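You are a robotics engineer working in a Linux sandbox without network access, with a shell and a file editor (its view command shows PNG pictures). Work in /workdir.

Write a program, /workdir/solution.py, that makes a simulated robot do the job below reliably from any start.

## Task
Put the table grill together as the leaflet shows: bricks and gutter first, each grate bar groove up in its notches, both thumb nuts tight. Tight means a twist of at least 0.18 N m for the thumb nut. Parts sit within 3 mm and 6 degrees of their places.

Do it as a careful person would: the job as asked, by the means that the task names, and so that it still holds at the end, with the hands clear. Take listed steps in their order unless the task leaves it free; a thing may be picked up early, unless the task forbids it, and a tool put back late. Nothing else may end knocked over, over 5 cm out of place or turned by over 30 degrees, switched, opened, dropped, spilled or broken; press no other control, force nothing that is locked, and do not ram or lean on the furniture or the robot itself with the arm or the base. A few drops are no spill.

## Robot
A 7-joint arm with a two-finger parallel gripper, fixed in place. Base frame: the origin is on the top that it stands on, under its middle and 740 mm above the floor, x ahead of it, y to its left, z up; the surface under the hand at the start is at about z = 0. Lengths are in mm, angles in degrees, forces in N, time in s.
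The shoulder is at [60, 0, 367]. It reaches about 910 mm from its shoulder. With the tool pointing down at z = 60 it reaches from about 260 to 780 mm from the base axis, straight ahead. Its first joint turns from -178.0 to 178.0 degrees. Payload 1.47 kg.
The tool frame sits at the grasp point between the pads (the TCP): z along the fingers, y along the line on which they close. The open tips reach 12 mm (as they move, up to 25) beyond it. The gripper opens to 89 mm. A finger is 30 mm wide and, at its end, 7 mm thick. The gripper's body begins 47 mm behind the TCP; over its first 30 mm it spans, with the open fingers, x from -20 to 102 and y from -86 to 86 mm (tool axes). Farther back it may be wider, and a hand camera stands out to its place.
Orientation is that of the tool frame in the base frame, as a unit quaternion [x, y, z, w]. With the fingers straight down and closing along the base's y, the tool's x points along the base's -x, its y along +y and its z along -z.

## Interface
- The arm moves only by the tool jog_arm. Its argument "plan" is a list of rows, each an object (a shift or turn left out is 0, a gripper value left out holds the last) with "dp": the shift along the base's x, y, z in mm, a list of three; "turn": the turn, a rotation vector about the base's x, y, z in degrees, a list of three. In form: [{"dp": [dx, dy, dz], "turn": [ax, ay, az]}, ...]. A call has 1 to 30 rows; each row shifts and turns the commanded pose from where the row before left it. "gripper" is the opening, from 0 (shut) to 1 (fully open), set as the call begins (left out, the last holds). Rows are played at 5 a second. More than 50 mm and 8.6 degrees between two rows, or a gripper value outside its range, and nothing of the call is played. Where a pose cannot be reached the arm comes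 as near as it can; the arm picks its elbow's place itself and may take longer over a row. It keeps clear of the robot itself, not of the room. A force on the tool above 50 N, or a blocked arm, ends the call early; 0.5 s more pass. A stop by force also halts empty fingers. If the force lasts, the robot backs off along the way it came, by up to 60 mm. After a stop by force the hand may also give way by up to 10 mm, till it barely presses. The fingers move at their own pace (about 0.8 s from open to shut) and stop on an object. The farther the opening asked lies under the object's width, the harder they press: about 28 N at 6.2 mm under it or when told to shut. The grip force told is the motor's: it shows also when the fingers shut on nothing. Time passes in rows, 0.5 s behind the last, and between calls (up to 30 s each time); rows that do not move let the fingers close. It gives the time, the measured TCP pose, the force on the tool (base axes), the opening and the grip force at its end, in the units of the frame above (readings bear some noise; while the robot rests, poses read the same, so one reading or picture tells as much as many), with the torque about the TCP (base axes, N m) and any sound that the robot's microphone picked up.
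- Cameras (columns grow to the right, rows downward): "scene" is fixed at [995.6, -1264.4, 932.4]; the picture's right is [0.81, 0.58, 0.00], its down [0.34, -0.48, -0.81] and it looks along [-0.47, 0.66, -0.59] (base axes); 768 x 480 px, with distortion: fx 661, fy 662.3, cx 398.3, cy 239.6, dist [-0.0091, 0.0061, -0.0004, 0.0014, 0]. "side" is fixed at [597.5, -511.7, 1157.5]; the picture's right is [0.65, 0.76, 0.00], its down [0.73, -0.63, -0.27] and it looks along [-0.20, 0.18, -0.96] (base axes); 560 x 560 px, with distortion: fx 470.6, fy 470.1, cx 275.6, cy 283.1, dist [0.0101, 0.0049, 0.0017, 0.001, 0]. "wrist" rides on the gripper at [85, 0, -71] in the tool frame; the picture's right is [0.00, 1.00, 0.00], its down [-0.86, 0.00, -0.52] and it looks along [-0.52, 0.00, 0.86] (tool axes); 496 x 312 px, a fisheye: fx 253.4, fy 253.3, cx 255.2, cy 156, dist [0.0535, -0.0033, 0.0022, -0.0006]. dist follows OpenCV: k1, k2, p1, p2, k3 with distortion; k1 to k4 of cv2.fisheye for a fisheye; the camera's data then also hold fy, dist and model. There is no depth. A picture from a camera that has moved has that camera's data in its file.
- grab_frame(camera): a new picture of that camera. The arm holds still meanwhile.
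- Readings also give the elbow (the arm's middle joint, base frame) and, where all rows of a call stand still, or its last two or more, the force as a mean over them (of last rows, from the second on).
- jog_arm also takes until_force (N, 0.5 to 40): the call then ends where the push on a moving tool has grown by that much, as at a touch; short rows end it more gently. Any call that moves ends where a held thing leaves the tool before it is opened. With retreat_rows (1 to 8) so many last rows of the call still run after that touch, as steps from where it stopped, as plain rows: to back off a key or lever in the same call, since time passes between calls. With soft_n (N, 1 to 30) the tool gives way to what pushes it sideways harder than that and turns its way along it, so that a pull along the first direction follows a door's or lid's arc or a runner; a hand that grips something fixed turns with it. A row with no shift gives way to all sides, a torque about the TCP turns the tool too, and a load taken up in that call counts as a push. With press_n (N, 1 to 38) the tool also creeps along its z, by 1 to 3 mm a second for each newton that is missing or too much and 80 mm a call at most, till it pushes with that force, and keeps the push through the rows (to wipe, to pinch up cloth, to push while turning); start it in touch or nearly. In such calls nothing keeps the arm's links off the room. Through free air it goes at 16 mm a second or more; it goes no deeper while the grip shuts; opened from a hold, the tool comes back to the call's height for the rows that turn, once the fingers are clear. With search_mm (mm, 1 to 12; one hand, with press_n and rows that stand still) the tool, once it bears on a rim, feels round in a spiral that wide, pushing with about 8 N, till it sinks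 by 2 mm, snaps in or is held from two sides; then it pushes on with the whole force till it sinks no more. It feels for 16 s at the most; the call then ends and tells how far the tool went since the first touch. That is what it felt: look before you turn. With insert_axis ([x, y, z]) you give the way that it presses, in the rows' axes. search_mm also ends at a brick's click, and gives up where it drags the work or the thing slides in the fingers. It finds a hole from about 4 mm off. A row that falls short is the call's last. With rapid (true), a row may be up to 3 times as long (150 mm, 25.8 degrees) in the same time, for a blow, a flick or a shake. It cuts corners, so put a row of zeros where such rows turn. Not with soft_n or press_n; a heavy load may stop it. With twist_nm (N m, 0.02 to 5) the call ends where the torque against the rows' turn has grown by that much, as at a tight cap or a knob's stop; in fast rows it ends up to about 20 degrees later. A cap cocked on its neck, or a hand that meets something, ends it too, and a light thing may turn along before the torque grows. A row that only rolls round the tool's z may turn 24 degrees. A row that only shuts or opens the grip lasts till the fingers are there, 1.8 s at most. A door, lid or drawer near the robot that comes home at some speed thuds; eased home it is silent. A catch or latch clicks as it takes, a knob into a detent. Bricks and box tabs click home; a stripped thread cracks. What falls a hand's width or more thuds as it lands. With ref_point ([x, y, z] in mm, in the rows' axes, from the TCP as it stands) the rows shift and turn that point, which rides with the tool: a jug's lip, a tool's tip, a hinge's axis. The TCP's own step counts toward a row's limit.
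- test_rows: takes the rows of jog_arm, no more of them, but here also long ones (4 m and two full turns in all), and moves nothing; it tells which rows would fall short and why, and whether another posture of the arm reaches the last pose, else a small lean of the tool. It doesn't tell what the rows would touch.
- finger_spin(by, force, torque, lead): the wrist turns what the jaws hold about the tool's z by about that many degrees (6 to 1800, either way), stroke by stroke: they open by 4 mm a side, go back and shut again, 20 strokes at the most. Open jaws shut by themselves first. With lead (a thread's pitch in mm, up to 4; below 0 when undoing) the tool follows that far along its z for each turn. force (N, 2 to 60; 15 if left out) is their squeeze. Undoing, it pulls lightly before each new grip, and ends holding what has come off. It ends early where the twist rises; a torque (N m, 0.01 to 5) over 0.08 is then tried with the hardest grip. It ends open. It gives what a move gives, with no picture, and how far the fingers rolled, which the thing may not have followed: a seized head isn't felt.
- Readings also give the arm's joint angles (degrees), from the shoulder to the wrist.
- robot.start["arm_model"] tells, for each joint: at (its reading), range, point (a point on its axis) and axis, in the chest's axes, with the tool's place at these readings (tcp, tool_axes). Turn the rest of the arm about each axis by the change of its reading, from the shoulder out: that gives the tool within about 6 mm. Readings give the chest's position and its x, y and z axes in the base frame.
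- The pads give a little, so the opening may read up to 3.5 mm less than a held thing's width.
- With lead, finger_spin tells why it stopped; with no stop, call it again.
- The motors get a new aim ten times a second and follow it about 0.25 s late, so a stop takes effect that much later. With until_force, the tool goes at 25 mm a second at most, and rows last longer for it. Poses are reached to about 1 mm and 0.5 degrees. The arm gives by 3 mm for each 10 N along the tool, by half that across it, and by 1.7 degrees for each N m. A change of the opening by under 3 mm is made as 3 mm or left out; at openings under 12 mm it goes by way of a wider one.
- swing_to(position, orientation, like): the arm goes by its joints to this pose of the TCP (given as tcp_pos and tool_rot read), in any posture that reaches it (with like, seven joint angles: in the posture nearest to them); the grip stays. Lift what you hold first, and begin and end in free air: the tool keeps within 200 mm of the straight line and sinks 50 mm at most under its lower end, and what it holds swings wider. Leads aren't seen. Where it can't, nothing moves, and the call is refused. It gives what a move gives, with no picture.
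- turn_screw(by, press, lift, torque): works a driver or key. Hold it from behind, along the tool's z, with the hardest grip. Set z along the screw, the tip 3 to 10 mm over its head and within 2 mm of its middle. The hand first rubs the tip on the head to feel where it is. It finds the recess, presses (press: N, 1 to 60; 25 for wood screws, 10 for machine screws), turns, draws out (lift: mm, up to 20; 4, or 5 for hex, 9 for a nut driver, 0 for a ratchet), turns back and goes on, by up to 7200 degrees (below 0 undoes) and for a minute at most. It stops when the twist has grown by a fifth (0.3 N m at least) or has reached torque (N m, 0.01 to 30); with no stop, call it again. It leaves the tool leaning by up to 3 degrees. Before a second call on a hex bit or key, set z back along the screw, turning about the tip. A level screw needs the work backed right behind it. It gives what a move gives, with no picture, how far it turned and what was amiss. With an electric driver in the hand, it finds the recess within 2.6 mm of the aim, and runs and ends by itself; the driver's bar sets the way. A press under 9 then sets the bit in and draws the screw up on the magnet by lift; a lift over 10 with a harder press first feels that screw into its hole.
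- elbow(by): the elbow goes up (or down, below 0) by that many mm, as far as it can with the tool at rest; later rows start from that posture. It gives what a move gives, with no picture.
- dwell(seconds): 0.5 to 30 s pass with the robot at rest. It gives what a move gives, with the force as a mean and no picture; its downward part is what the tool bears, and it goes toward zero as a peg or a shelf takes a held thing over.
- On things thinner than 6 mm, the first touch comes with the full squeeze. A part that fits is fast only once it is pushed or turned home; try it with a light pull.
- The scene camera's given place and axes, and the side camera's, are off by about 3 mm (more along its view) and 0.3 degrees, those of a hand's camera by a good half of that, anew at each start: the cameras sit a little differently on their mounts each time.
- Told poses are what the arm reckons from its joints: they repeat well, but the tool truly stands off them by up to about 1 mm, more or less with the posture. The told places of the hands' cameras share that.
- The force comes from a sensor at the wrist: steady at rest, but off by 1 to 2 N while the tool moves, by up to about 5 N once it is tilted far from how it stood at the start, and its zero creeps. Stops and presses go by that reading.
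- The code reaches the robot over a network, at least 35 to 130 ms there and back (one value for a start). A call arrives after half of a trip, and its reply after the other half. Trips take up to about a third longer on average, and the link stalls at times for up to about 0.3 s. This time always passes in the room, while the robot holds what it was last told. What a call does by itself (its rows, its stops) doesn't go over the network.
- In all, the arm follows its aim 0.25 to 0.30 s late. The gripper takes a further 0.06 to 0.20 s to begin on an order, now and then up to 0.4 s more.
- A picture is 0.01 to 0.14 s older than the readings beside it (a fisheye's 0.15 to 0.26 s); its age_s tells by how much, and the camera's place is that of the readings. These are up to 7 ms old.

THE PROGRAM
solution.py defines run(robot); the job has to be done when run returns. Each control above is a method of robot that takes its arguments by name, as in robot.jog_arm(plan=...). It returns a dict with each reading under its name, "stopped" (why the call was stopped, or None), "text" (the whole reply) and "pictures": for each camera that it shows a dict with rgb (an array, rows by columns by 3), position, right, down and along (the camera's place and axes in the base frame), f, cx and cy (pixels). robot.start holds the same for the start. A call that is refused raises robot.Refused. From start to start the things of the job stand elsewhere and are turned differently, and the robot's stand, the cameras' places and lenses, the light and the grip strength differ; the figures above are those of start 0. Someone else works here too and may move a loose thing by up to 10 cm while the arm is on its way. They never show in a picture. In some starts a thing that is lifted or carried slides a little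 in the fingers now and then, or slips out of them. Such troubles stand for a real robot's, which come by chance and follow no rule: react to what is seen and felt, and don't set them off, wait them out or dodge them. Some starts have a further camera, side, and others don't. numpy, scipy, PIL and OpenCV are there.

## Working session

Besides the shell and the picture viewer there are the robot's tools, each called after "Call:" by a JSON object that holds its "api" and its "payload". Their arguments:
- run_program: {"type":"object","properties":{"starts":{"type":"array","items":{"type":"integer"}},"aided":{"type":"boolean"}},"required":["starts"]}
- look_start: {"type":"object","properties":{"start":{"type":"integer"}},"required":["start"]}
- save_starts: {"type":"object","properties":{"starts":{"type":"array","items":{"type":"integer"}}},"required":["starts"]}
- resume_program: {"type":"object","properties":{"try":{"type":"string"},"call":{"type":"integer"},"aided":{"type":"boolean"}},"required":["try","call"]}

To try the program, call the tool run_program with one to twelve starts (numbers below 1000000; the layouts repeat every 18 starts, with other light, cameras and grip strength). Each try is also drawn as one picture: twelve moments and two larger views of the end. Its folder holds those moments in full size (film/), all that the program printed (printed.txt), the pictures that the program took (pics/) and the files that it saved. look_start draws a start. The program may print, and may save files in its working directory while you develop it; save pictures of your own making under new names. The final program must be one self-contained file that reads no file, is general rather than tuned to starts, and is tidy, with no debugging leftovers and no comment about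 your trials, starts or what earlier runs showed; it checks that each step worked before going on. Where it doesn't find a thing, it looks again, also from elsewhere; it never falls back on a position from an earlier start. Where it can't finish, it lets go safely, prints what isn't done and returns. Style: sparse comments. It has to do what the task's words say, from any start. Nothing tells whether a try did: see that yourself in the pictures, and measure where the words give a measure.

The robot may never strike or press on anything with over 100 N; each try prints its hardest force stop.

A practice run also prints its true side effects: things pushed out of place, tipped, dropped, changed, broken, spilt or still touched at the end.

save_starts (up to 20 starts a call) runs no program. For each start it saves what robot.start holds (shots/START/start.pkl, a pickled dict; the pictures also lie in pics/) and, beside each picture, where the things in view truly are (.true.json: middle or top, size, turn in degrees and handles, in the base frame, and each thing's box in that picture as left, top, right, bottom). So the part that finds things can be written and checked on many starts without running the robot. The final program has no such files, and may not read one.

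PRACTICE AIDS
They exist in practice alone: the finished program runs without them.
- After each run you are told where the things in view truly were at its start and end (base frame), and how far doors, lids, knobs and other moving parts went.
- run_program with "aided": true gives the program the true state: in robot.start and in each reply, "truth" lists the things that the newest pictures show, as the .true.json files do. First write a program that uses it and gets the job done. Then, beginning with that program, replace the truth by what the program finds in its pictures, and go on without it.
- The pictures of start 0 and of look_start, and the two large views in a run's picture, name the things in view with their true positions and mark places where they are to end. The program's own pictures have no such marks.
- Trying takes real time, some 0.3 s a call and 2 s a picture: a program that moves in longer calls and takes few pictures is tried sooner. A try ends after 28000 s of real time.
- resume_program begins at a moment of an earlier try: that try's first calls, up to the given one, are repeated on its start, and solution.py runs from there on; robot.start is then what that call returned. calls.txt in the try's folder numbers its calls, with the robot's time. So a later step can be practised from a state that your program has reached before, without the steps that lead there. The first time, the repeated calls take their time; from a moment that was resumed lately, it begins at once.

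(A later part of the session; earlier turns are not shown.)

```bash
cd /workdir && wc -l src/*.py && cat src/a_geometry.py src/b_models.py
```

```text
  156 src/a_geometry.py
  169 src/b_models.py
   91 src/c_arm.py
  207 src/d_vision.py
  392 src/e_job.py
  117 src/t_debug.py
   16 src/t_survey.py
    8 src/x1.py
 1156 total
"""Assembles the table grill, guided by the wrist camera and the wrist's force sensor."""
import functools
import itertools
from dataclasses import dataclass
from typing import Callable

import cv2
import numpy as np
from scipy.spatial.transform import Rotation

inv = np.linalg.inv
norm = np.linalg.norm


class Trouble(Exception):
    """A step cannot be done."""


class Lost(Trouble):
    """The held part has left the fingers."""


# Poses are 4 x 4 matrices, in mm and degrees.

def rigid(position, rotation):
    pose = np.eye(4)
    pose[:3, :3], pose[:3, 3] = rotation, position
    return pose


def frame(x=0.0, y=0.0, z=0.0, yaw=0.0, pitch=0.0, roll=0.0):
    return rigid((x, y, z), Rotation.from_euler("ZYX", (yaw, pitch, roll), degrees=True).as_matrix())


def downward(x, y, z, yaw, pitch=0.0, roll=0.0):
    """Tool pose with its camera side toward yaw; pitch swings the fingers to that side."""
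    return frame(x, y, z, yaw, roll=180) @ frame(pitch=pitch, roll=roll)


def from_vector(vector):
    return rigid(vector[:3], Rotation.from_rotvec(vector[3:6], degrees=True).as_matrix())


def to_vector(pose):
    return np.r_[pose[:3, 3], Rotation.from_matrix(pose[:3, :3]).as_rotvec(degrees=True)]


def difference(start, end):
    """Shift and turn from one pose to another, along the base's axes."""
    return to_vector(rigid(end[:3, 3] - start[:3, 3], end[:3, :3] @ start[:3, :3].T))


def apply(pose, points):
    return np.asarray(points, float) @ pose[:3, :3].T + pose[:3, 3]


def raised(pose, height):
    return frame(z=height) @ pose


def shift(length, bearing):
    return frame(*apply(frame(yaw=bearing), (length, 0, 0)))


def heading(pose):
    return np.degrees(np.arctan2(pose[1, 0], pose[0, 0]))


def wrap(angle):
    return (angle + 180) % 360 - 180


def cuboids(*rows, mirror=""):
    """Cuboids from rows (x0, x1, y0, y1, z0, z1), with their mirror images in the named axes."""
    boxes = np.array(rows, float).reshape(-1, 3, 2)
    for axis in map("xyz".index, mirror):
        images = boxes.copy()
        images[:, axis] = -boxes[:, axis, ::-1]
        boxes = np.unique(np.vstack([boxes, images]), axis=0)
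    return boxes


def distance(points, boxes):
    """Signed distance of each point from a union of cuboids."""
    out = np.abs(points[:, None] - boxes.mean(2)) - np.diff(boxes)[..., 0] / 2
    return (norm(np.maximum(out, 0), axis=2) + np.minimum(out.max(2), 0)).min(1)


def blocked(points, eye, boxes):
    """Which points are hidden from the eye by the cuboids."""
    rays = eye - points
    rays[np.abs(rays) < 1e-6] = 1e-6
    cuts = (boxes + (0.06, -0.06) - points[:, None, :, None]) / rays[:, None, :, None]
    enter, leave = cuts.min(3).max(2), cuts.max(3).min(2)
    return ((leave > enter) & (leave > 0) & (enter < 1)).any(1)


def line(start, end, step=2.5):
    """Rows of (point, direction) along a straight edge."""
    start, span = np.array(start, float), np.subtract(end, start)
    count = max(2, round(norm(span) / step))
    points = start + span * (np.arange(count)[:, None] + 0.5) / count
    return np.c_[points, np.tile(span / norm(span), (count, 1))]


def circle(x, z, radius, count):
    angles = np.linspace(0, 2 * np.pi, count, endpoint=False)
    cos, sin, zero = np.cos(angles), np.sin(angles), np.zeros(count)
    return np.c_[x + radius * cos, radius * sin, z + zero, -sin, cos, zero]


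def outline(boxes, step=2.5):
    """Rows of (point, direction) along the convex edges of a union of cuboids."""
    rows = []
    for box, axis, (i, j) in itertools.product(boxes, range(3), itertools.product((0, 1), repeat=2)):
        if box[axis, 1] - box[axis, 0] < 5:
            continue
        b, c = (axis + 1) % 3, (axis + 2) % 3
        ends = np.zeros((2, 3))
        ends[:, axis], ends[:, b], ends[:, c] = box[axis], box[b, i], box[c, j]
        edge = line(*ends, step)
        around = [p * np.eye(3)[b] + q * np.eye(3)[c] for p in (-0.1, 0.1) for q in (-0.1, 0.1)]
        filled = sum(distance(edge[:, :3] + shift, boxes) < 0 for shift in around)
        rows.append(edge[filled == 1])
    return np.vstack(rows)


class Shape:
    """A solid of cuboids and the edges that pictures show of it; `core` is what hides those."""

    def __init__(self, solid, edges=None, core=None):
        self.solid = solid
        self.core = solid if core is None else core
        self.edges = edges
        self.footprint = (self.core if self.core.any() else solid) * [[1], [1], [0]] + [[0, 0], [0, 0], [-99, 99]]
        self.skin = np.vstack([outline(solid, 5)[:, :3], solid.mean(2)])
        self.bounds = np.stack([solid[:, :, 0].min(0), solid[:, :, 1].max(0)], 1)[None]

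    def cover(self):
        """Points that lie within the shape as seen from above, and points just around it."""
        x, y = np.meshgrid(*(np.arange(low - 10, high + 10.1, 2) for low, high in self.bounds[0, :2]))
        points = np.c_[x.ravel(), y.ravel(), np.zeros(x.size)]
        depth = distance(points, self.footprint)
        return points[depth < -0.9], points[(depth > 3.9) & (depth < 10)]


def gap(shape, pose, other, other_pose, limit=15.0):
    """Distance between two shapes, up to the limit."""
    least = limit
    for a, b, between in ((shape, other, inv(other_pose) @ pose), (other, shape, inv(pose) @ other_pose)):
        points = apply(between, a.skin)
        points = points[distance(points, b.bounds) < limit]
        if len(points):
            least = min(least, distance(points, b.solid).min())
    return least


FULL_OPENING = 88.8
STRAIGHTEST_ELBOW = 35
CAMERA_PLACE = (85, 0, -71)


def tips(opening):
    """How far the finger tips stand beyond the TCP."""
    return np.sqrt(55 ** 2 - (opening / 2 - 9) ** 2) - 29.9


@functools.cache
def hand(opening):
    y, z = opening / 2, tips(opening)
    fingers = cuboids((-15.5, 15.5, y, y + 7, z - 38, z), (-8.5, 8.5, y, y + 13.5, z - 38, z - 8),
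                      (-15, 15, y + 1, y + 18, z - 53, z - 38), (-14.5, 14.5, y / 2, y + 33, z - 68, z - 50),
                      (-7, 7, y + 26, y + 53, z - 90, z - 62), (-24, 33, -53, 53, -110, -47), mirror="y")
    rest = cuboids((-58, -30, -18, 18, -122, -80), (66, 114, -16, 16, -102, -64), (-40, 66, -45, 45, -180, -100))
    return Shape(np.vstack([fingers, rest]), core=fingers + (-1.5, 1.5))


def firebox():
    """x runs from ear to ear and y toward the back wall; the origin is on the table."""
    body = cuboids((126.3, 130, -85, 85, 26, 78), (126.3, 130, -85, -69, 78, 100), (126.3, 130, -61, 21, 78, 100),
                   (126.3, 130, 29, 85, 78, 100), (-126.3, 126.3, 81, 85, 26, 100), (-126.3, 126.3, -85, -81, 26, 74),
                   (-126.3, 126.3, -81, 81, 26, 29.5), (130, 178, -50, 50, 73, 76),
                   (-120.5, 120.5, 28.2, 30.7, 29.5, 35), (-120.5, 120.5, -30.7, -28.2, 29.5, 35),
                   (38.3, 40.9, -28.2, 28.2, 29.5, 35), (118, 120.5, -28.2, 28.2, 29.5, 35),
                   (100, 124, -132.8, -85, 43, 46), (121.2, 124, -130, -101.8, 46, 58),
                   (100, 124, -132.8, -130, 46, 58), (100, 124, -101.8, -99, 46, 58),
                   (96.5, 111.2, 90, 92.5, 62, 96), (111.2, 114.4, 85, 92.5, 62, 99.5), mirror="x")
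    pegs = cuboids((161, 167, -3, 3, 76, 116), (161.5, 166.5, 32.5, 37.5, 76, 89), mirror="xy")
    return Shape(np.vstack([body, pegs]), outline(body, 4))


def rail():
    teeth = [(x - 6, x + 6, -3, 3, 20, 29) for x in (0, 30, 60, 90)]
    solid = cuboids((-125, 125, -3, 3, 0, 14), (-135, 135, -3, 3, 14, 20), (114, 135, -3, 3, 20, 29), *teeth,
                    mirror="x")
    return Shape(solid, outline(solid))


def block(length, width, height):
    solid = cuboids((-length / 2, length / 2, -width / 2, width / 2, 0, height))
    return Shape(solid, outline(solid))


def handle():
    shape = block(110, 24, 24)
    shape.edges = np.vstack([shape.edges] + [circle(x, 24, 3.65, 10) for x in (-35, 0, 35)])
    return shape


def nut():
    solid = cuboids((-13, 13, -5, 5, 0, 16), (-5, 5, -13, 13, 0, 16), (-10.5, 10.5, -10.5, 10.5, 0, 16))
    return Shape(solid, np.vstack([circle(0, 16, 13, 32), circle(0, 16, 3.5, 12)]), core=cuboids((0, 0, 0, 0, 0, 0)))


def gutter():
    solid = cuboids((-120, 120, -13, 13, 0, 1.5), (-120, 120, 10.5, 13, 0, 22), (117.5, 120, -13, 13, 0, 22),
                    mirror="xy")
    hull = block(240, 26, 22)
    return Shape(solid, hull.edges, core=hull.solid)


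def shield():
    solid = cuboids((-110, 110, -1.5, 1.5, 0, 80), (-110, 110, -4, 4, 80, 88))
    caps = np.vstack([circle(x, 85, 4, 24) for x in (-106, 106)])
    rim = [line((-106, y, 85), (106, y, 85)) for y in (-4, 4)] + [caps[np.abs(caps[:, 0]) > 107.5]]
    return Shape(solid, np.vstack(rim), core=cuboids((-109, 109, -1.5, 1.5, 0, 80), (-107, 107, -3, 3, 80, 85)))


def bar():
    solid = cuboids((-95, 95, -8, 8, 0, 16), (-41, 41, -3, 3, -5, 0))
    core = cuboids((-95, 95, -8, 8, 0, 8), (-95, 95, 7, 8, 8, 16), mirror="y")
    edges = outline(solid[:1])
    grooves = [line((x, 0, 9), (x, y, 16), 1.5) for x in (-95, 95) for y in (-6.2, 6.2)]
    return Shape(solid, np.vstack([edges[(edges[:, 4] == 0) | (edges[:, 2] == 0)], *grooves]), core)


def ramp(value, low, high):
    return np.clip((value - low) / (high - low), 0, 1)


def creamy(red, green, blue):
    return ramp((green - blue) / (green + blue), 0.02, 0.06)


def golden(red, green, blue):
    return ramp((green - blue) / (green + blue), 0.1, 0.2)


def reddish(red, green, blue):
    return ramp((red - green) / (red + green), 0.02, 0.07) * ramp((red - blue) / (red + blue), 0, 0.04)


def dark(red, green, blue):
    return 1 - blue / 255


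def silvery(red, green, blue):
    return ramp(np.abs((red - blue) / (red + blue) + 0.02), 0.11, 0.05) * ramp(red, 40, 200)


class Grip:
    """Where the shut finger tips meet on a part. `pose` is the tool's to the part, `held` the part's to the tool."""

    def __init__(self, width, spare, tip, yaw=0, pitch=0, roll=0, cost=0):
        self.pose = downward(*tip, yaw, pitch, roll) @ frame(z=-tips(width))
        self.held = frame(z=tips(width)) @ inv(downward(*tip, yaw, pitch))
        self.width, self.opening, self.release, self.cost = width, width + spare, width + min(spare, 7), cost


def tugs(width, places, sides=(0,)):
    return [Grip(width, 11, (x, y, 4 + 15.5 * np.sin(np.radians(pitch))), pitch=pitch, cost=pitch / 10 + abs(x) / 40)
            for x in places for y in sides for pitch in (0, 30, 60)]


@dataclass(eq=False)
class Kind:
    """A sort of part. Its frame is at the middle of its underside, with x along its length."""

    name: str
    shape: Shape
    levels: tuple  # heights of the edges to search for
    colour: Callable
    merit: float  # what the search's score and the share of matching edges have to reach together
    rest: float  # height at which it waits
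    seats: list  # poses in the firebox's frame
    entry: float  # it can catch from this far above its seat
    slack: float  # and is past all catches at this height
    grips: list
    tugs: list = ()  # grips for drawing it out from under something
    turns: tuple = (0, 180)


@dataclass(eq=False)
class Part:
    kind: Kind
    pose: np.ndarray
    seat: np.ndarray = None
    held: np.ndarray = None


FIREBOX = firebox()
FIREBOX_TOP = Shape(FIREBOX.solid, FIREBOX.edges[FIREBOX.edges[:, 2] > 40])
ROBOT_FOOT = Shape(cuboids((-140, 139, -128, 140, 71, 103)))
RACK = Shape(cuboids((-88, 88, -25, 25, -6, 14)))

BRICK = Kind("firebrick", block(74, 54, 22), (22,), creamy, 1.9, 0,
             [frame(x, 0, 29.5) for x in (0, -79.4, 79.4)], 5.5, 2.8,
             [Grip(54, spare, (0, 0, height), cost=(12 - spare + height - 10) / 4)
              for spare in (12, 7) for height in (10, 14.5)], tugs(54, (0, -20, -35, 20, 35)))
GUTTER = Kind("fat gutter", gutter(), (22,), silvery, 1.8, 0, [frame(0, -116, 46)], 12, 6,
              [Grip(2.5, 10.5, (0, side * 11.75, 9), roll=roll, cost=abs(roll) / 3)
               for side in (-1, 1) for roll in (0, -5, 5)], tugs(2.5, (-45, -90, 45, 90), (-11.75, 11.75)))
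RAIL = Kind("notched rail", rail(), (29, 20), golden, 1.35, 6, [frame(0, y, 64) for y in (-65, 25)], 22, 6,
            [Grip(72, 8, (0, 0, 21.4), yaw=90)])
BAR = Kind("grate bar", bar(), (16,), silvery, 1.6, 12, [frame(x, -20, 84, 90) for x in range(-105, 106, 30)], 9, 2.5,
           [Grip(16, 10, (0, 0, height), pitch=pitch, cost=pitch / 5) for height, pitch in ((8.5, 0), (10, 15), (12.5, 30))])
SHIELD = Kind("wind shield", shield(), (85,), silvery, 1.85, 6, [frame(0, 87.5, 65)], 35, 6,
              [Grip(8, 14, (0, 0, 70))])
HANDLE = Kind("handle", handle(), (24,), reddish, 1.9, 0, [frame(x, 0, 76, 90) for x in (-163.5, 163.5)], 40, 6,
              [Grip(24, spare, (0, 0, 9), cost=(14 - spare) / 4) for spare in (14, 7)], tugs(24, (0, -25, -45, 25, 45)))
NUT = Kind("thumb nut", nut(), (16,), creamy, 2.1, 0, [frame(x, 0, 100) for x in (-163.5, 163.5)], 16, 9,
           [Grip(25.5, spare, (0, 0, 4), cost=(13 - spare) / 4) for spare in (13, 8)], tugs(25.5, (-8, 0, 8)),
           tuple(range(0, 360, 30)))
LEAFLET_ORDER = (BRICK, GUTTER, RAIL, BAR, SHIELD, HANDLE, NUT)
```

```bash
cd /workdir && cat src/c_arm.py
```

```text
class Arm:
    """The robot's motions. `pose` is where the tool is, `aim` where it was sent, `holding` the width of what it holds."""

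    def __init__(self, robot):
        self.robot = robot
        self.model = {key: np.array(value) for key, value in robot.start["arm_model"].items()}
        self.chest = np.array(robot.start["chest position"])
        self.holding = None
        self.read(robot.start)
        self.aim = self.pose

    def read(self, reply):
        self.pose = rigid(reply["tcp_pos"], Rotation.from_quat(reply["tool_rot"]).as_matrix())
        self.width = reply["gripper_width"]
        self.force = np.array(reply["ft_force"])
        self.torque = np.array(reply["wrist_torque"])
        self.joints = np.array(reply["joint angles"])
        self.stopped = reply["stopped"] or ""
        if self.stopped:
            self.aim = self.pose
        if self.holding and ("left the tool" in self.stopped or self.width < self.holding / 2):
            self.holding = None
            raise Lost("a part slipped out of the fingers")

    def forward(self, joints):
        """Tool pose and Jacobian (per radian) at these joint angles."""
        model, chain, axes, points = self.model, frame(*self.chest), [], []
        for axis, point, turn in zip(model["axis"], model["point"], np.radians(joints - model["at"])):
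            axes.append(chain[:3, :3] @ axis)
            points.append(apply(chain, point))
            rotation = cv2.Rodrigues(axis * turn)[0]
            chain = chain @ rigid(point - rotation @ point, rotation)
        pose = chain @ rigid(model["tcp"], model["tool_axes"].T)
        return pose, np.c_[np.cross(axes, pose[:3, 3] - points), axes].T

    def posture(self, pose):
        """Joint angles, elbow up and well inside their ranges, that reach the pose; else None."""
        bearing = np.degrees(np.arctan2(pose[1, 3], pose[0, 3] - self.model["point"][0, 0]))
        joints = np.array([bearing, 15, 0, 115, 0, 50, wrap(bearing - heading(pose))])
        low, high = (self.model["range"] + (2, -2)).T
        low[3] = STRAIGHTEST_ELBOW
        weight = np.array([1, 1, 1, 200, 200, 200])
        for _ in range(30):
            reached, jacobian = self.forward(joints)
            error = difference(reached, pose)
            if np.abs(error).max() < 0.2:
                return joints
            error[3:] = np.radians(error[3:])
            system = np.vstack([jacobian * weight[:, None], np.diag([5, 5, 60, 5, 15, 5, 5])])
            step = np.degrees(np.linalg.lstsq(system, np.r_[error * weight, np.zeros(7)], rcond=None)[0])
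            joints = np.clip(joints + step * min(1, 25 / np.abs(step).max()), low, high)
        return None

    def swing(self, pose):
        joints = self.posture(pose)
        if joints is None:
            raise Trouble("a pose is out of reach")
        self.aim = pose
        self.read(self.robot.swing_to(position=pose[:3, 3].tolist(), like=joints.tolist(),
                                      orientation=Rotation.from_matrix(pose[:3, :3]).as_quat().tolist()))
        if self.stopped:
            raise Trouble(f"the arm was stopped on its way: {self.stopped}")

    def move(self, pose, step=30.0, **options):
        """Goes straight to the pose. False if the move was stopped short."""
        start, change, self.aim = self.aim, difference(self.aim, pose), pose
        count = int(np.ceil(max(norm(change[:3]) / step, norm(change[3:]) / 6, 1)))
        rows = [{"dp": (change[:3] / count).tolist(), "turn": (change[3:] / count).tolist()}] * count
        for first in range(0, count, 30):
            self.read(self.robot.jog_arm(plan=rows[first:first + 30], **options))
            if "row's line" in self.stopped:
                done = np.clip(difference(start, self.pose)[:3] @ change[:3] / (change[:3] @ change[:3] + 1e-6), 0, 1)
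                self.aim = rigid(start[:3, 3] + done * change[:3], from_vector(done * change)[:3, :3] @ start[:3, :3])
            if self.stopped:
                return False
        return True

    def move_to_height(self, height, step=30.0, **options):
        return self.move(raised(self.aim, height - self.aim[2, 3]), step, **options)

    def wait(self, rows=2, **options):
        self.read(self.robot.jog_arm(plan=[{"dp": [0, 0, 0]}] * rows, **options))

    def grip(self, opening):
        self.holding = None
        self.wait(3, gripper=min(1.0, opening / FULL_OPENING))

    def picture(self):
        return self.robot.grab_frame(camera="wrist")["pictures"]["wrist"]
```

```bash
cd /workdir && cat src/d_vision.py
```

```text
class View:
    """A wrist picture. `camera` is the camera's pose, with the mount's correction."""

    def __init__(self, picture, tool, opening, correction):
        self.tool, self.hand = tool, hand(round(opening))
        self.image = (255 * (picture["rgb"] / 255) ** 0.7).astype(np.float32)
        self.focus, self.middle = np.array([picture["f"], picture["fy"]]), np.array([picture["cx"], picture["cy"]])
        self.bend = np.r_[picture["dist"][::-1], 1]
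        axes = Rotation.from_matrix(np.c_[picture["right"], picture["down"], picture["along"]]).as_matrix()
        self.told = rigid(apply(tool, CAMERA_PLACE), axes)
        self.camera = self.told @ correction

    def project(self, points):
        local = apply(inv(self.camera), points)
        radius = np.hypot(local[..., :1], local[..., 1:2]) + 1e-9
        angle = np.arctan2(radius, local[..., 2:])
        return local[..., :2] / radius * angle * np.polyval(self.bend, angle ** 2) * self.focus + self.middle

    def sample(self, image, pixels, method=cv2.INTER_LINEAR):
        return cv2.remap(image, pixels.astype(np.float32), None, method)

    def shows(self, points, things):
        """Which points lie in the picture, with neither the hand nor these (shape, pose) before them."""
        pixels = self.project(points)
        seen = ((pixels > 4) & (pixels < np.array(self.image.shape[1::-1]) - 5)).all(1)
        for shape, pose in [(self.hand, self.tool), *things]:
            local, eye = apply(inv(pose), points), apply(inv(pose), self.camera[:3, 3])
            near = np.flatnonzero(seen & blocked(local, eye, shape.bounds + (-2, 2)))
            seen[near] = ~blocked(local[near], eye, shape.core)
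        return seen

    def clear(self):
        """The part of the picture that the fingers leave free."""
        mask = np.ones(self.image.shape[:2], np.float32)
        for box in self.hand.core:
            corners = self.project(apply(self.tool, list(itertools.product(*box))))
            cv2.fillConvexPoly(mask, cv2.convexHull(corners.round().astype(np.int32)), 0)
        return mask

    def traces(self, shape, pose, things, reach):
        """The visible edge points of a shape and how the picture changes across them."""
        points, along = apply(pose, shape.edges[:, :3]), shape.edges[:, 3:] @ pose[:3, :3].T
        pixels = self.project(points)
        tangent = self.project(points + along) - pixels
        length = norm(tangent, axis=1)
        seen = self.shows(points, [(shape, pose), *things]) & (length * norm(points - self.camera[:3, 3], axis=1) > 90)
        if seen.sum() < 6:
            return None
        points, pixels, tangent = points[seen], pixels[seen], tangent[seen] / length[seen, None]
        normal = tangent[:, ::-1] * (-1, 1)
        offsets = np.arange(-reach - 1, reach + 1.1, 0.25)
        across = pixels[:, None] + offsets[:, None] * normal[:, None]
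        profile = sum(self.sample(self.image, across + k * tangent[:, None], cv2.INTER_CUBIC) for k in (-1.2, 0, 1.2))
        slope = (profile[:, 4:] - profile[:, :-4]) / 3
        gain = np.stack([((self.project(points + step) - pixels) * normal).sum(1) for step in np.eye(3) / 10], 1) * 10
        return Traces(points, gain, offsets[2:-2], slope)


@dataclass
class Traces:
    points: np.ndarray
    gain: np.ndarray
    offsets: np.ndarray
    slope: np.ndarray

    def jacobian(self, pose):
        """Pixels across each edge for each mm and degree along the axes of the pose."""
        gain, points = self.gain @ pose[:3, :3], apply(inv(pose), self.points)
        return np.c_[gain, np.radians(np.cross(points, gain))]

    def nearest(self, reach):
        """Offset and weight of the best edge near each point. Bright areas spread a little in pictures."""
        strength, rows = norm(self.slope, axis=2), np.arange(len(self.slope))
        inner, offsets = strength[:, 1:-1], self.offsets[1:-1]
        merit = inner * (inner >= strength[:, :-2]) * (inner > strength[:, 2:]) * np.exp(-0.5 * (offsets / reach) ** 2)
        best = merit.argmax(1) + 1
        before, peak, after = (strength[rows, best + k] for k in (-1, 0, 1))
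        offset = self.offsets[best] + 0.125 * (before - after) / np.minimum(before - 2 * peak + after, -1e-6)
        offset += 0.3 * np.sign(self.slope[rows, best].sum(1))
        return offset, (merit.max(1) > 0) * (peak > 7) * np.minimum(peak / 25, 1) ** 2


def refine(view, shape, pose, spread, things=(), axes=np.eye(4)):
    """Fits a shape's pose to the edges in the view.

    `spread` tells how far it may shift and turn along `axes`, which are given in the shape's own frame.
    Returns the pose and the share of its edges that the picture shows: of the long ones or the ends, whichever is less.
    """
    change, prior = np.zeros(6), np.diag(1 / (np.array(spread) + 1e-4) ** 2)
    for reach in (3, 2.5, 2, 1.5, 1.2, 1.2):
        moved = pose @ axes @ from_vector(change)
        traces = view.traces(shape, moved @ inv(axes), things, reach)
        if not traces:
            return pose, 0
        jacobian, (offset, weight) = traces.jacobian(moved), traces.nearest(reach)
        step = np.zeros(6)
        for _ in range(3):
            trust = weight / (1 + ((offset - jacobian @ step) / (0.4 * reach)) ** 2)
            step = np.linalg.solve(jacobian.T * trust @ jacobian + prior, jacobian.T @ (trust * offset) - prior @ change)
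        change += step
    matched = (weight > 0.2) & (np.abs(offset - jacobian @ step) < 1)
    telling = np.abs(traces.jacobian(moved @ inv(axes))[:, :2])
    share = min(matched @ telling / (telling.sum(0) + 1))
    return pose @ axes @ from_vector(change) @ inv(axes), share


def slide(view, shape, pose, things, reach=60):
    """The pose, shifted along its length to where the view shows the shape's long top edges begin and end."""
    half, side = shape.bounds[0, :2, 1]
    top = shape.edges[:, 2].max()
    ridges = np.vstack([line((-half - reach, y, top), (half + reach, y, top), 1) for y in (-side, side)])
    traces = view.traces(Shape(shape.solid, ridges, shape.core), pose, things, 1)
    if not traces:
        return pose
    x, strength = apply(inv(pose), traces.points)[:, 0], np.minimum(norm(traces.slope, axis=2).max(1) / 40, 1)
    shifts = np.arange(-reach, reach + 1)
    covered = np.abs(x - shifts[:, None]) < half
    usual = np.median(strength[covered[reach]]) if covered[reach].any() else 1
    return pose @ frame(shifts[np.argmax(covered @ (strength - usual / 2) - np.abs(shifts) / 100)])


def fit(view, kind, pose, things):
    """The pose of a part that lies about here, and the share of its edges that the view shows."""
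    pose, share = refine(view, kind.shape, pose, (4, 4, 0, 0, 0, 0 if kind is NUT else 3), things)
    if kind in (BAR, SHIELD, GUTTER):
        pose, share = refine(view, kind.shape, slide(view, kind.shape, pose, things), (1.5, 1, 0, 0, 0, 1), things)
    return pose, share


def calibrate(views, shape, pose):
    """Fits the correction of the camera's mount along with the pose of a shape that lies on the table."""
    spread = np.r_[10, 10, 0.3, 0.05, 0.05, 5, 2.5, 2.5, 2.5, 0.2, 0.2, 0.2]
    change, prior = np.zeros(12), np.diag(1 / spread ** 2)
    for reach in (5, 4, 3, 3, 2.5, 2, 1.5, 1.2, 1.2, 1.2):
        moved, rows = pose @ from_vector(change[:6]), []
        for view in views:
            view.camera = view.told @ from_vector(change[6:])
            traces = view.traces(shape, moved, (), reach)
            if traces:
                rows.append(np.c_[traces.jacobian(moved), -traces.jacobian(view.camera), *traces.nearest(reach)])
        jacobian, offset, weight = np.split(np.vstack(rows), (12, 13), axis=1)
        weighted = jacobian * weight / (1 + (offset / (0.4 * reach)) ** 2)
        change += np.linalg.solve(weighted.T @ jacobian + prior, weighted.T @ offset[:, 0] - prior @ change)
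    return from_vector(change[6:]), pose @ from_vector(change[:6])


CELL = 2.0


def plan_view(view, centre, height, cells, colour):
    """The picture as a map of a level plane: two layers of edge direction and one of the colour's match."""
    steps = np.arange(-2 * cells[0], 2 * cells[0] + 1) * CELL / 2, np.arange(-2 * cells[1], 2 * cells[1] + 1) * CELL / 2
    x, y = np.meshgrid(*steps)
    pixels = view.project(np.dstack([x + centre[0], y + centre[1], np.full_like(x, height)]))
    image, seen = cv2.GaussianBlur(view.sample(view.image, pixels), None, 1), view.sample(view.clear, pixels)
    dx, dy = (cv2.Sobel(image, -1, *order) / 8 for order in ((1, 0), (0, 1)))
    cos, sin, energy = (dy * dy - dx * dx).sum(2), -2 * (dx * dy).sum(2), (dx * dx + dy * dy).sum(2)
    layers = np.dstack([cos / (energy + 30), sin / (energy + 30), colour(*cv2.split(image + 1))])
    layers *= cv2.erode(seen, np.ones((7, 7)))[..., None]
    return cv2.GaussianBlur(layers.astype(np.float32), None, 1)[::2, ::2]


def stencil(shape, height, yaw, cells, tinted):
    """What plan_view shows of a shape's edges at one height, and of its top."""
    def mark(points, layer, values):
        spots = (apply(frame(yaw=yaw), points)[:, :2] / CELL + cells).round().astype(int)
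        np.add.at(layers[..., layer], (spots[:, 1], spots[:, 0]), values)

    layers = np.zeros((2 * cells[1] + 1, 2 * cells[0] + 1, 3), np.float32)
    edges = shape.edges[(np.abs(shape.edges[:, 2] - height) < 3) & (shape.edges[:, 5] == 0)]
    twice = 2 * (np.arctan2(edges[:, 4], edges[:, 3]) + np.radians(yaw))
    lengthwise = np.abs(edges[:, 3]) > 0.7
    weights = np.where(lengthwise, lengthwise.sum(), (~lengthwise).sum()) ** -0.6
    mark(edges[:, :3], 0, np.cos(twice) * weights / weights.sum())
    mark(edges[:, :3], 1, np.sin(twice) * weights / weights.sum())
    if tinted:
        inside, around = shape.cover
        mark(inside, 2, 1 / len(inside))
        mark(around, 2, -1 / len(around))
    return layers


def search(view, shape, heights, colour, least, guess, reach, swing):
    """Scores and level poses within reach (mm) and swing (degrees) of a guess where the view shows the shape, best first."""
    radius = norm(np.abs(shape.bounds[0, :2]).max(1))
    turns = int(swing * np.radians(radius) / (1.5 * CELL) + 0.5)
    yaws = heading(guess) + (np.linspace(-swing, swing, 2 * turns + 1) if turns else np.zeros(1))
    corners = np.vstack([apply(frame(yaw=yaw), list(itertools.product(*shape.bounds[0]))) for yaw in yaws])
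    cells = (corners.max(0)[:2] / CELL).astype(int) + 8
    margin = (np.broadcast_to(reach, 2) / CELL).astype(int)
    scores = 0
    for index, height in enumerate(heights):
        plan = plan_view(view, guess[:2, 3], guess[2, 3] + height, cells + margin, colour)
        scores += np.array([cv2.matchTemplate(plan, stencil(shape, height, yaw, cells, index == 0), cv2.TM_CCORR)
                            for yaw in yaws]) / len(heights)
    best, found = scores.max(0), []
    x, y = np.meshgrid(*(np.arange(-count, count + 1) * CELL for count in margin))
    spots = np.dstack([x, y, 0 * x]) + guess[:3, 3]
    while len(found) < 12 and best.max() > least:
        row, column = np.unravel_index(best.argmax(), best.shape)
        pose = frame(*spots[row, column], yaws[scores[:, row, column].argmax()])
        found.append((best.max(), pose))
        best[(np.abs(apply(inv(pose), spots)[..., :2]) < np.diff(shape.bounds[0, :2]).T - 1).all(2)] = -1
    return found
```

```bash
cd /workdir && cat src/e_job.py
```

```text
CARRY_HEIGHT = 155
ATTEMPTS = 8
FIRST_LOOKS = ((290, -330, 0), (420, -120, 0), (250, -520, -90))
# Camera places (x and y from the firebox, yaw, pitch) and what tends to lie there.
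LOOKOUTS = (
    ((260, -90, 0, 20), (BRICK, NUT)),
    ((260, 190, 0, 20), (NUT, HANDLE, BRICK)),
    ((175, 290, 0, 10), (RAIL, GUTTER, SHIELD, HANDLE)),
    ((80, 390, 90, 10), (RAIL, GUTTER, SHIELD, HANDLE)),
    ((80, -320, -90, 20), (BAR,)),
)
FURTHER_LOOKOUTS = ((260, 290, 0, 20), (130, 350, 90, 10), (150, 230, 0, 10), (170, 0, 0, 10), (260, -120, 0, 20),
                    (170, -300, -90, 20), (0, -340, -90, 20))
NUDGES = [shift(0.55 * np.sqrt(k + 1), 137.5 * k) for k in range(1, 19)]
SAG = 4.5  # how far a part may slide down in the fingers


@dataclass
class Plan:
    """How to move a part: by which grip, and by how much it is turned where it is taken and where it is put."""

    grip: Grip
    take: np.ndarray
    give: np.ndarray


class Job:
    def __init__(self, robot):
        self.arm = Arm(robot)
        self.correction = np.eye(4)
        self.box = None
        self.parts = []
        self.racks = []
        self.misses = []
        self.area = None

    def things(self, *but):
        """The known (shape, pose) on the table."""
        parts = [(part.kind.shape, part.pose if part.seat is None else self.box @ part.seat)
                 for part in self.parts if part not in but]
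        return [(FIREBOX, self.box), *parts, (ROBOT_FOOT, np.eye(4))]

    def loose(self, kind):
        return [part for part in self.parts if part.kind is kind and part.seat is None]

    def missing(self, kind):
        return len(kind.seats) - sum(part.kind is kind for part in self.parts)

    def missed(self, pose):
        """How often a grasp has failed here."""
        return sum(norm(miss[:3, 3] - pose[:3, 3]) < 4 for miss in self.misses)

    def look(self, pose=None):
        if pose is not None:
            self.arm.swing(pose)
        self.arm.wait()
        return View(self.arm.picture(), self.arm.pose, self.arm.width, self.correction)

    # Finding things

    def find_firebox(self):
        for swing, (x, y, yaw) in itertools.product((30, 180), FIRST_LOOKS):
            view = self.look(downward(x, y, 250, yaw))
            for _, pose in search(view, FIREBOX, (100, 76, 35), dark, 0.25, frame(x, y, 0, 90), 120, swing)[:1]:
                turned = [downward(*(pose[:2, 3] + 35 * np.array(corner)), 250, yaw)
                          for corner, yaw in (((1, -1), 90), ((1, 1), -90), ((1, 0), 180))]
                views = [view] + [self.look(tool) for tool in turned]
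                correction, self.box = calibrate(views, FIREBOX, pose)
                if all(refine(each, FIREBOX, self.box, (1, 1, 0, 0, 0, 0.5))[1] > 0.5 for each in views):
                    self.correction = correction
                    return
        raise Trouble("the firebox was not found")

    def track_firebox(self, view):
        """The firebox's pose as this view shows it."""
        things = self.things()[1:]
        pose, share = refine(view, FIREBOX_TOP, self.box, (0.5, 0.5, 0, 0, 0, 0.2), things)
        if share > 0.55 and norm(difference(self.box, pose)) < 1.5:
            return pose
        guesses = [guess for reach, swing in ((20, 8), (110, 25))
                   for _, guess in search(view, FIREBOX_TOP, (100, 76), dark, 0, self.box, reach, swing)[:1]]
        for guess in (pose, *guesses):
            other, better = refine(view, FIREBOX_TOP, guess, (4, 4, 0, 0, 0, 2), things)
            if better > max(share, 0.45):
                pose, share = other, better
        if share < 0.45:
            raise Trouble("the firebox is not where it was")
        self.box = pose
        return pose

    def notice(self, view, kind, guess, reach, swing, count=1, allowance=0.0):
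        """Notes up to so many further loose parts of the kind that the view shows around the guess, and returns them."""
        things, swing, least = self.things(), 0 if kind is NUT else swing, kind.merit - allowance
        candidates, found = [], []
        for score, pose in search(view, kind.shape, kind.levels, kind.colour, least - 1, guess, reach, swing):
            if any(gap(kind.shape, pose, *thing) < -3 for thing in things):
                continue
            pose, share = fit(view, kind, pose, things)
            if score + share > least and share > 0.5 - allowance and self.missed(pose) < 3:
                candidates.append((score + share, pose))
        for _, pose in sorted(candidates, key=lambda candidate: -candidate[0]):
            if len(found) < count and all(gap(kind.shape, pose, *thing) > -1 for thing in self.things()):
                found.append(Part(kind, pose))
                self.parts.append(found[-1])
        return found

    def survey(self, *kinds):
        further = [(place, LEAFLET_ORDER) for place in FURTHER_LOOKOUTS]
        for (x, y, yaw, pitch), likely in (*LOOKOUTS, *further):
            wanted = [kind for kind in likely if kind in kinds and self.missing(kind)]
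            camera = downward(*(self.box[:2, 3] + (x, y)), 305, yaw, pitch)
            tool = camera @ inv(frame(*CAMERA_PLACE))
            if not wanted or self.arm.posture(tool) is None:
                continue
            view = self.look(tool)
            for kind in wanted:
                guess = frame(*apply(camera, (-150, 0, 250))[:2], kind.rest, 90 * (kind is BAR))
                swing = 90 if kind in (BRICK, HANDLE) or likely is LEAFLET_ORDER else 30
                self.notice(view, kind, guess, 230, swing, self.missing(kind))

    # Planning

    def clearance(self, shape, pose, part):
        """How near a shape comes to things other than the part, up to 5 mm."""
        near = [thing for thing in self.things(part) + self.racks if norm(thing[1][:2, 3] - pose[:2, 3]) < 350]
        return min([gap(shape, pose, *thing, 5) for thing in near], default=5)

    def room(self, tool, opening, part):
        """The cost of having the hand here, by how near it comes to things."""
        least = self.clearance(hand(opening), tool, part)
        return 5 - least + 4 * max(0, 1.5 - least)

    def is_free(self, part, pose):
        """Whether the part could be gripped and lifted straight up from this pose."""
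        kind = part.kind
        return (all(self.clearance(kind.shape, raised(pose, height), part) > 4 for height in range(15, 120, 15))
                and any(self.clearance(hand(grip.opening), pose @ frame(yaw=yaw) @ grip.pose, part) > 1.5
                        for grip in kind.grips for yaw in kind.turns))

    def overhang(self, tool, opening):
        """The cost of reaching out beyond the job's things, where furniture may stand."""
        points = apply(tool, hand(opening).skin[::8])
        return max(0, (self.area[:, 0] - points[:, :2]).max() - 50, (points[:, :2] - self.area[:, 1]).max() - 40) / 5

    def blindness(self, tool):
        """The cost of placing with the camera turned away from the firebox's middle."""
        return norm(apply(inv(self.box) @ tool, CAMERA_PLACE)[:2] * (1, 0.5)) / 100

    def above(self, tool, pose):
        """The tool's pose for carrying a part over this pose: clear of the robot's foot, leaning in from the table's end."""
        x, y, z = tool[:3, 3]
        lean = frame(roll=np.clip((y - self.box[1, 3] - 290) / 4.3, 0, 20))
        return rigid((max(x, 305) if abs(y) < 190 else x, y, z + CARRY_HEIGHT - pose[2, 3]), (lean @ tool)[:3, :3])

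    def plan(self, part, seat):
        kind, options = part.kind, []
        for grip in kind.grips:
            takes, gives = [], []
            for turn in (frame(yaw=yaw) for yaw in kind.turns):
                tool = part.pose @ turn @ grip.pose
                takes.append((self.room(tool, grip.opening, part) + self.overhang(tool, grip.opening), turn, tool))
                tool = self.box @ seat @ turn @ inv(grip.held)
                gives.append((self.room(tool, grip.release, part) + self.blindness(tool), turn, tool))
            options += [(grip.cost + take[0] + give[0], Plan(grip, take[1], give[1]), take[2], give[2])
                        for take in takes for give in gives]
        least, best = np.inf, None
        for cost, plan, take, give in sorted(options, key=lambda option: option[0]):
            if cost >= least:
                break
            stations = (take, self.above(take, part.pose), self.above(give, self.box @ seat), give)
            postures = [self.arm.posture(station) for station in stations]
            if any(joints is None for joints in postures):
                continue
            for start, end in ((self.arm.joints, postures[1]), postures[1:3]):
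                way = (self.arm.forward(joints)[0] for joints in np.linspace(start, end, 7)[1:-1])
                cost += abs(end[6] - start[6]) / 200 + max(self.overhang(tool, plan.grip.opening) for tool in way) / 2
            if cost < least:
                least, best = cost, plan
        if best is None:
            raise Trouble(f"the {kind.name} is out of reach")
        return best

    def plan_tug(self, part):
        """The grip, the tool's pose and the shift by which a part can be drawn free."""
        kind, options = part.kind, []
        for grip, yaw in itertools.product(kind.tugs, kind.turns):
            tool = part.pose @ frame(yaw=yaw) @ grip.pose
            cost = sum(self.room(tool @ frame(z=-back), grip.opening, part) for back in (0, 30))
            options.append((cost + grip.cost + self.overhang(tool, grip.opening), grip, tool))
        options.sort(key=lambda option: option[0])
        grip, tool = next(((grip, tool) for _, grip, tool in options if self.arm.posture(tool) is not None), (None, None))
        for length, bearing in itertools.product(range(20, 141, 20), range(0, 360, 30)) if grip else ():
            way = [shift(each, bearing) for each in range(10, length + 11, 10)]
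            room = np.diff(np.c_[self.area[:, 0], (way[-1] @ part.pose)[:2, 3], self.area[:, 1]]).min()
            if (room > 10 and all(self.is_free(part, step @ part.pose) for step in way[-2:])
                    and all(self.clearance(kind.shape, step @ part.pose, part) > 2
                            and self.clearance(hand(grip.opening), step @ tool, part) > 0 for step in way)):
                return grip, tool, way[-1]
        raise Trouble(f"a {kind.name} lies where it cannot be taken")

    # Handling

    def draw_out(self, part):
        """Drags a part over the table to where it is free."""
        arm, (grip, tool, change) = self.arm, self.plan_tug(part)
        before = tool @ frame(z=-40)
        arm.grip(grip.opening)
        arm.swing(self.above(before, part.pose))
        if arm.move(before, step=5, until_force=8) and arm.move(tool, step=3, until_force=5):
            arm.grip(0)
            arm.move(change @ raised(tool, 1), step=3, until_force=8)
            part.pose = frame(*(arm.pose - tool)[:2, 3]) @ part.pose
            arm.grip(grip.opening)
        arm.move(arm.aim @ frame(z=-40))
        arm.move(self.above(before, part.pose))

    def approach(self, kind, seat):
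        """Brings the hand over a loose part of the kind and finds it from there. Returns it and its plan."""
        for _ in range(ATTEMPTS):
            if not self.loose(kind):
                self.survey(kind)
            if not self.loose(kind):
                break
            part = max(self.loose(kind), key=lambda each: norm(each.pose[:2, 3]))
            if kind.tugs and not self.is_free(part, part.pose):
                self.draw_out(part)
                continue
            plan = self.plan(part, seat)
            expected = part.pose @ plan.take
            self.arm.grip(plan.grip.opening)
            view = self.look(self.above(expected @ plan.grip.pose, expected))
            self.parts.remove(part)
            found = self.notice(view, kind, expected, 20, 8, allowance=0.3)
            if found and norm(difference(expected, found[0].pose)) < 8:
                return found[0], Plan(plan.grip, np.eye(4), plan.give)
            if not found and not self.notice(view, kind, expected, 120, 90):
                self.survey(kind)
        raise Trouble(f"no {kind.name} was found")

    def is_still_there(self, part):
        """Looks at the part from close by. After a grasp has failed here, a doubtful look is passed."""
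        pose, share = fit(self.look(), part.kind, part.pose, self.things(part))
        return share > 0.4 and norm(difference(part.pose, pose)) < 3 or self.missed(part.pose) > 0

    def pick(self, part, grip):
        """Takes the part and lifts it to carrying height. False if the fingers didn't get it."""
        arm, tool, opening = self.arm, part.pose @ grip.pose, self.arm.width
        high = self.above(tool, part.pose)
        taken = (arm.move(raised(tool, 30), step=5, until_force=8) and self.is_still_there(part)
                 and arm.move(tool, step=3, until_force=5))
        if taken:
            arm.grip(0)
        if not taken or abs(arm.width - grip.width) > 2:
            self.misses.append(part.pose)
            arm.grip(opening)
            arm.move_to_height(max(arm.aim[2, 3], tool[2, 3] + 30))
            arm.move(high)
            return False
        arm.holding = arm.width
        part.held = frame(*apply(inv(arm.pose), tool[:3, 3]) * (1, 0, 1)) @ grip.held
        arm.move(raised(tool, 24), step=8)
        arm.move(high)
        return True

    def touch_down(self, level):
        """Lowers the tool toward this level until it bears. Returns how far above it that is."""
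        self.arm.move_to_height(level - 2, step=0.8, until_force=1.5)
        return self.arm.pose[2, 3] - level

    def lower(self, goal, entry, slack):
        """Feels the held part down to the goal, trying around where it catches. False if it stays caught."""
        arm, level = self.arm, goal[2, 3]
        arm.move(raised(goal, entry + 20))
        arm.move(raised(goal, entry + SAG + 3), step=2.5, until_force=2)
        centre, nudges, lowest = arm.aim, iter(NUDGES), np.inf
        while (height := self.touch_down(level)) > slack:
            arm.move_to_height(level + height + 3)
            if height < lowest - 2.5:
                centre, nudges, lowest = arm.aim, iter(NUDGES), height
                continue
            nudge = next(nudges, None)
            arm.move(frame(z=arm.aim[2, 3] - centre[2, 3]) @ (centre if nudge is None else nudge @ centre), step=1, until_force=3)
            if nudge is None:
                return self.touch_down(level) < slack + SAG
        return True

    def find_in_hand(self, view, part):
        """Corrects where the part sits in the fingers."""
        spread = {RAIL: (1, 0.3, 2, 0.5, 0.1, 0.5), BRICK: (1, 0.3, 2, 0.1, 0.2, 0.3), HANDLE: (1, 0.3, 1, 0.1, 0.2, 0.3),
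                  NUT: (1, 0.3, 0.5, 0.1, 0.2, 0.3)}.get(part.kind, (0.2, 0.3, 0.5, 0.1, 0.1, 0.3))
        pose, _ = refine(view, part.kind.shape, view.tool @ part.held, spread, axes=inv(part.held))
        part.pose, part.held = pose, inv(view.tool) @ pose

    def insert(self, part, plan, seat):
        """Sets the held part into its seat. False if it doesn't go in."""
        for _ in range(ATTEMPTS):
            expected = self.box @ seat @ plan.give
            view = self.look(self.above(expected @ inv(part.held), expected))
            self.find_in_hand(view, part)
            target = self.track_firebox(view) @ seat @ plan.give
            if norm(difference(expected, target)) < 8:
                return self.lower(target @ inv(part.held), part.kind.entry, part.kind.slack)
        return False

    def rise(self, part):
        """Lifts the hand straight out and up to carrying height."""
        pose = self.arm.aim @ part.held
        self.arm.move(raised(self.arm.aim, part.kind.entry + 20), step=10)
        self.arm.move(self.above(pose @ inv(part.held), pose))

    def let_go(self, part, grip):
        self.arm.grip(grip.release)
        self.rise(part)

    def put_back(self, part, grip, home):
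        """Returns the held part to where it was taken."""
        arm, tool = self.arm, home @ inv(part.held)
        if (arm.aim @ part.held)[2, 3] < CARRY_HEIGHT - 10:
            self.rise(part)
        arm.swing(self.above(tool, home))
        self.lower(tool, 15, 12)
        arm.move_to_height(tool[2, 3] - 1, step=1, until_force=6)
        part.pose = home
        self.let_go(part, grip)

    def tighten(self, part, seat):
        arm = self.arm
        arm.holding = None
        for _ in range(5):
            arm.read(arm.robot.finger_spin(by=900, torque=0.26, lead=1))
            arm.aim = arm.pose
            if arm.stopped:
                break

    def is_seated(self, part, plan, seat):
        """Looks from where the hand has risen to, and if need be from nearer the firebox's middle."""
        kind = part.kind
        for share_of_way in (0, 0.3):
            change = share_of_way * (self.box[:2, 3] - apply(self.arm.aim, CAMERA_PLACE)[:2])
            view = self.look(frame(*change) @ self.arm.aim if share_of_way else None)
            target = self.box @ seat @ plan.give
            part.pose, share = refine(view, kind.shape, target, (2, 2, 0.5, 0.2, 0.2, 1), self.things(part))
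            if share > 0.4 and norm(difference(target, part.pose)[:3]) < 3:
                return True
        return False

    def carry(self, part, plan, seat):
        """Takes the part to its seat, and if it doesn't sit right there, takes it up once more. True once it is seated."""
        home = part.pose
        for _ in range(2):
            try:
                if not self.pick(part, plan.grip) or not self.insert(part, plan, seat):
                    return False
                if part.kind is NUT:
                    self.tighten(part, seat)
                self.let_go(part, plan.grip)
            finally:
                if self.arm.holding:
                    self.put_back(part, plan.grip, home)
            if self.is_seated(part, plan, seat):
                return True
        raise Trouble(f"a {part.kind.name} does not sit right")

    def recover(self, part, plan, seat):
        """After a slip. True if the part fell into its seat."""
        fell = self.arm.pose @ part.held
        self.let_go(part, plan.grip)
        if norm((fell - self.box @ seat)[:2, 3]) < 30 and self.is_seated(part, plan, seat):
            return True
        part.pose = frame(*fell[:2, 3], part.kind.rest, heading(fell))
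        return False

    def install(self, kind, seat):
        for _ in range(ATTEMPTS):
            part, plan = self.approach(kind, seat)
            try:
                seated = self.carry(part, plan, seat)
            except Lost:
                seated = self.recover(part, plan, seat)
            if seated:
                part.seat = seat
                return
        raise Trouble(f"a {kind.name} could not be put in place")

    def prepare(self):
        self.find_firebox()
        self.survey(*LEAFLET_ORDER)
        self.racks = [(RACK, part.pose) for part in self.loose(RAIL) + self.loose(SHIELD)]
        points = np.vstack([apply(pose, shape.skin) for shape, pose in self.things()[:-1]])
        self.area = np.c_[points.min(0), points.max(0)][:2]
```

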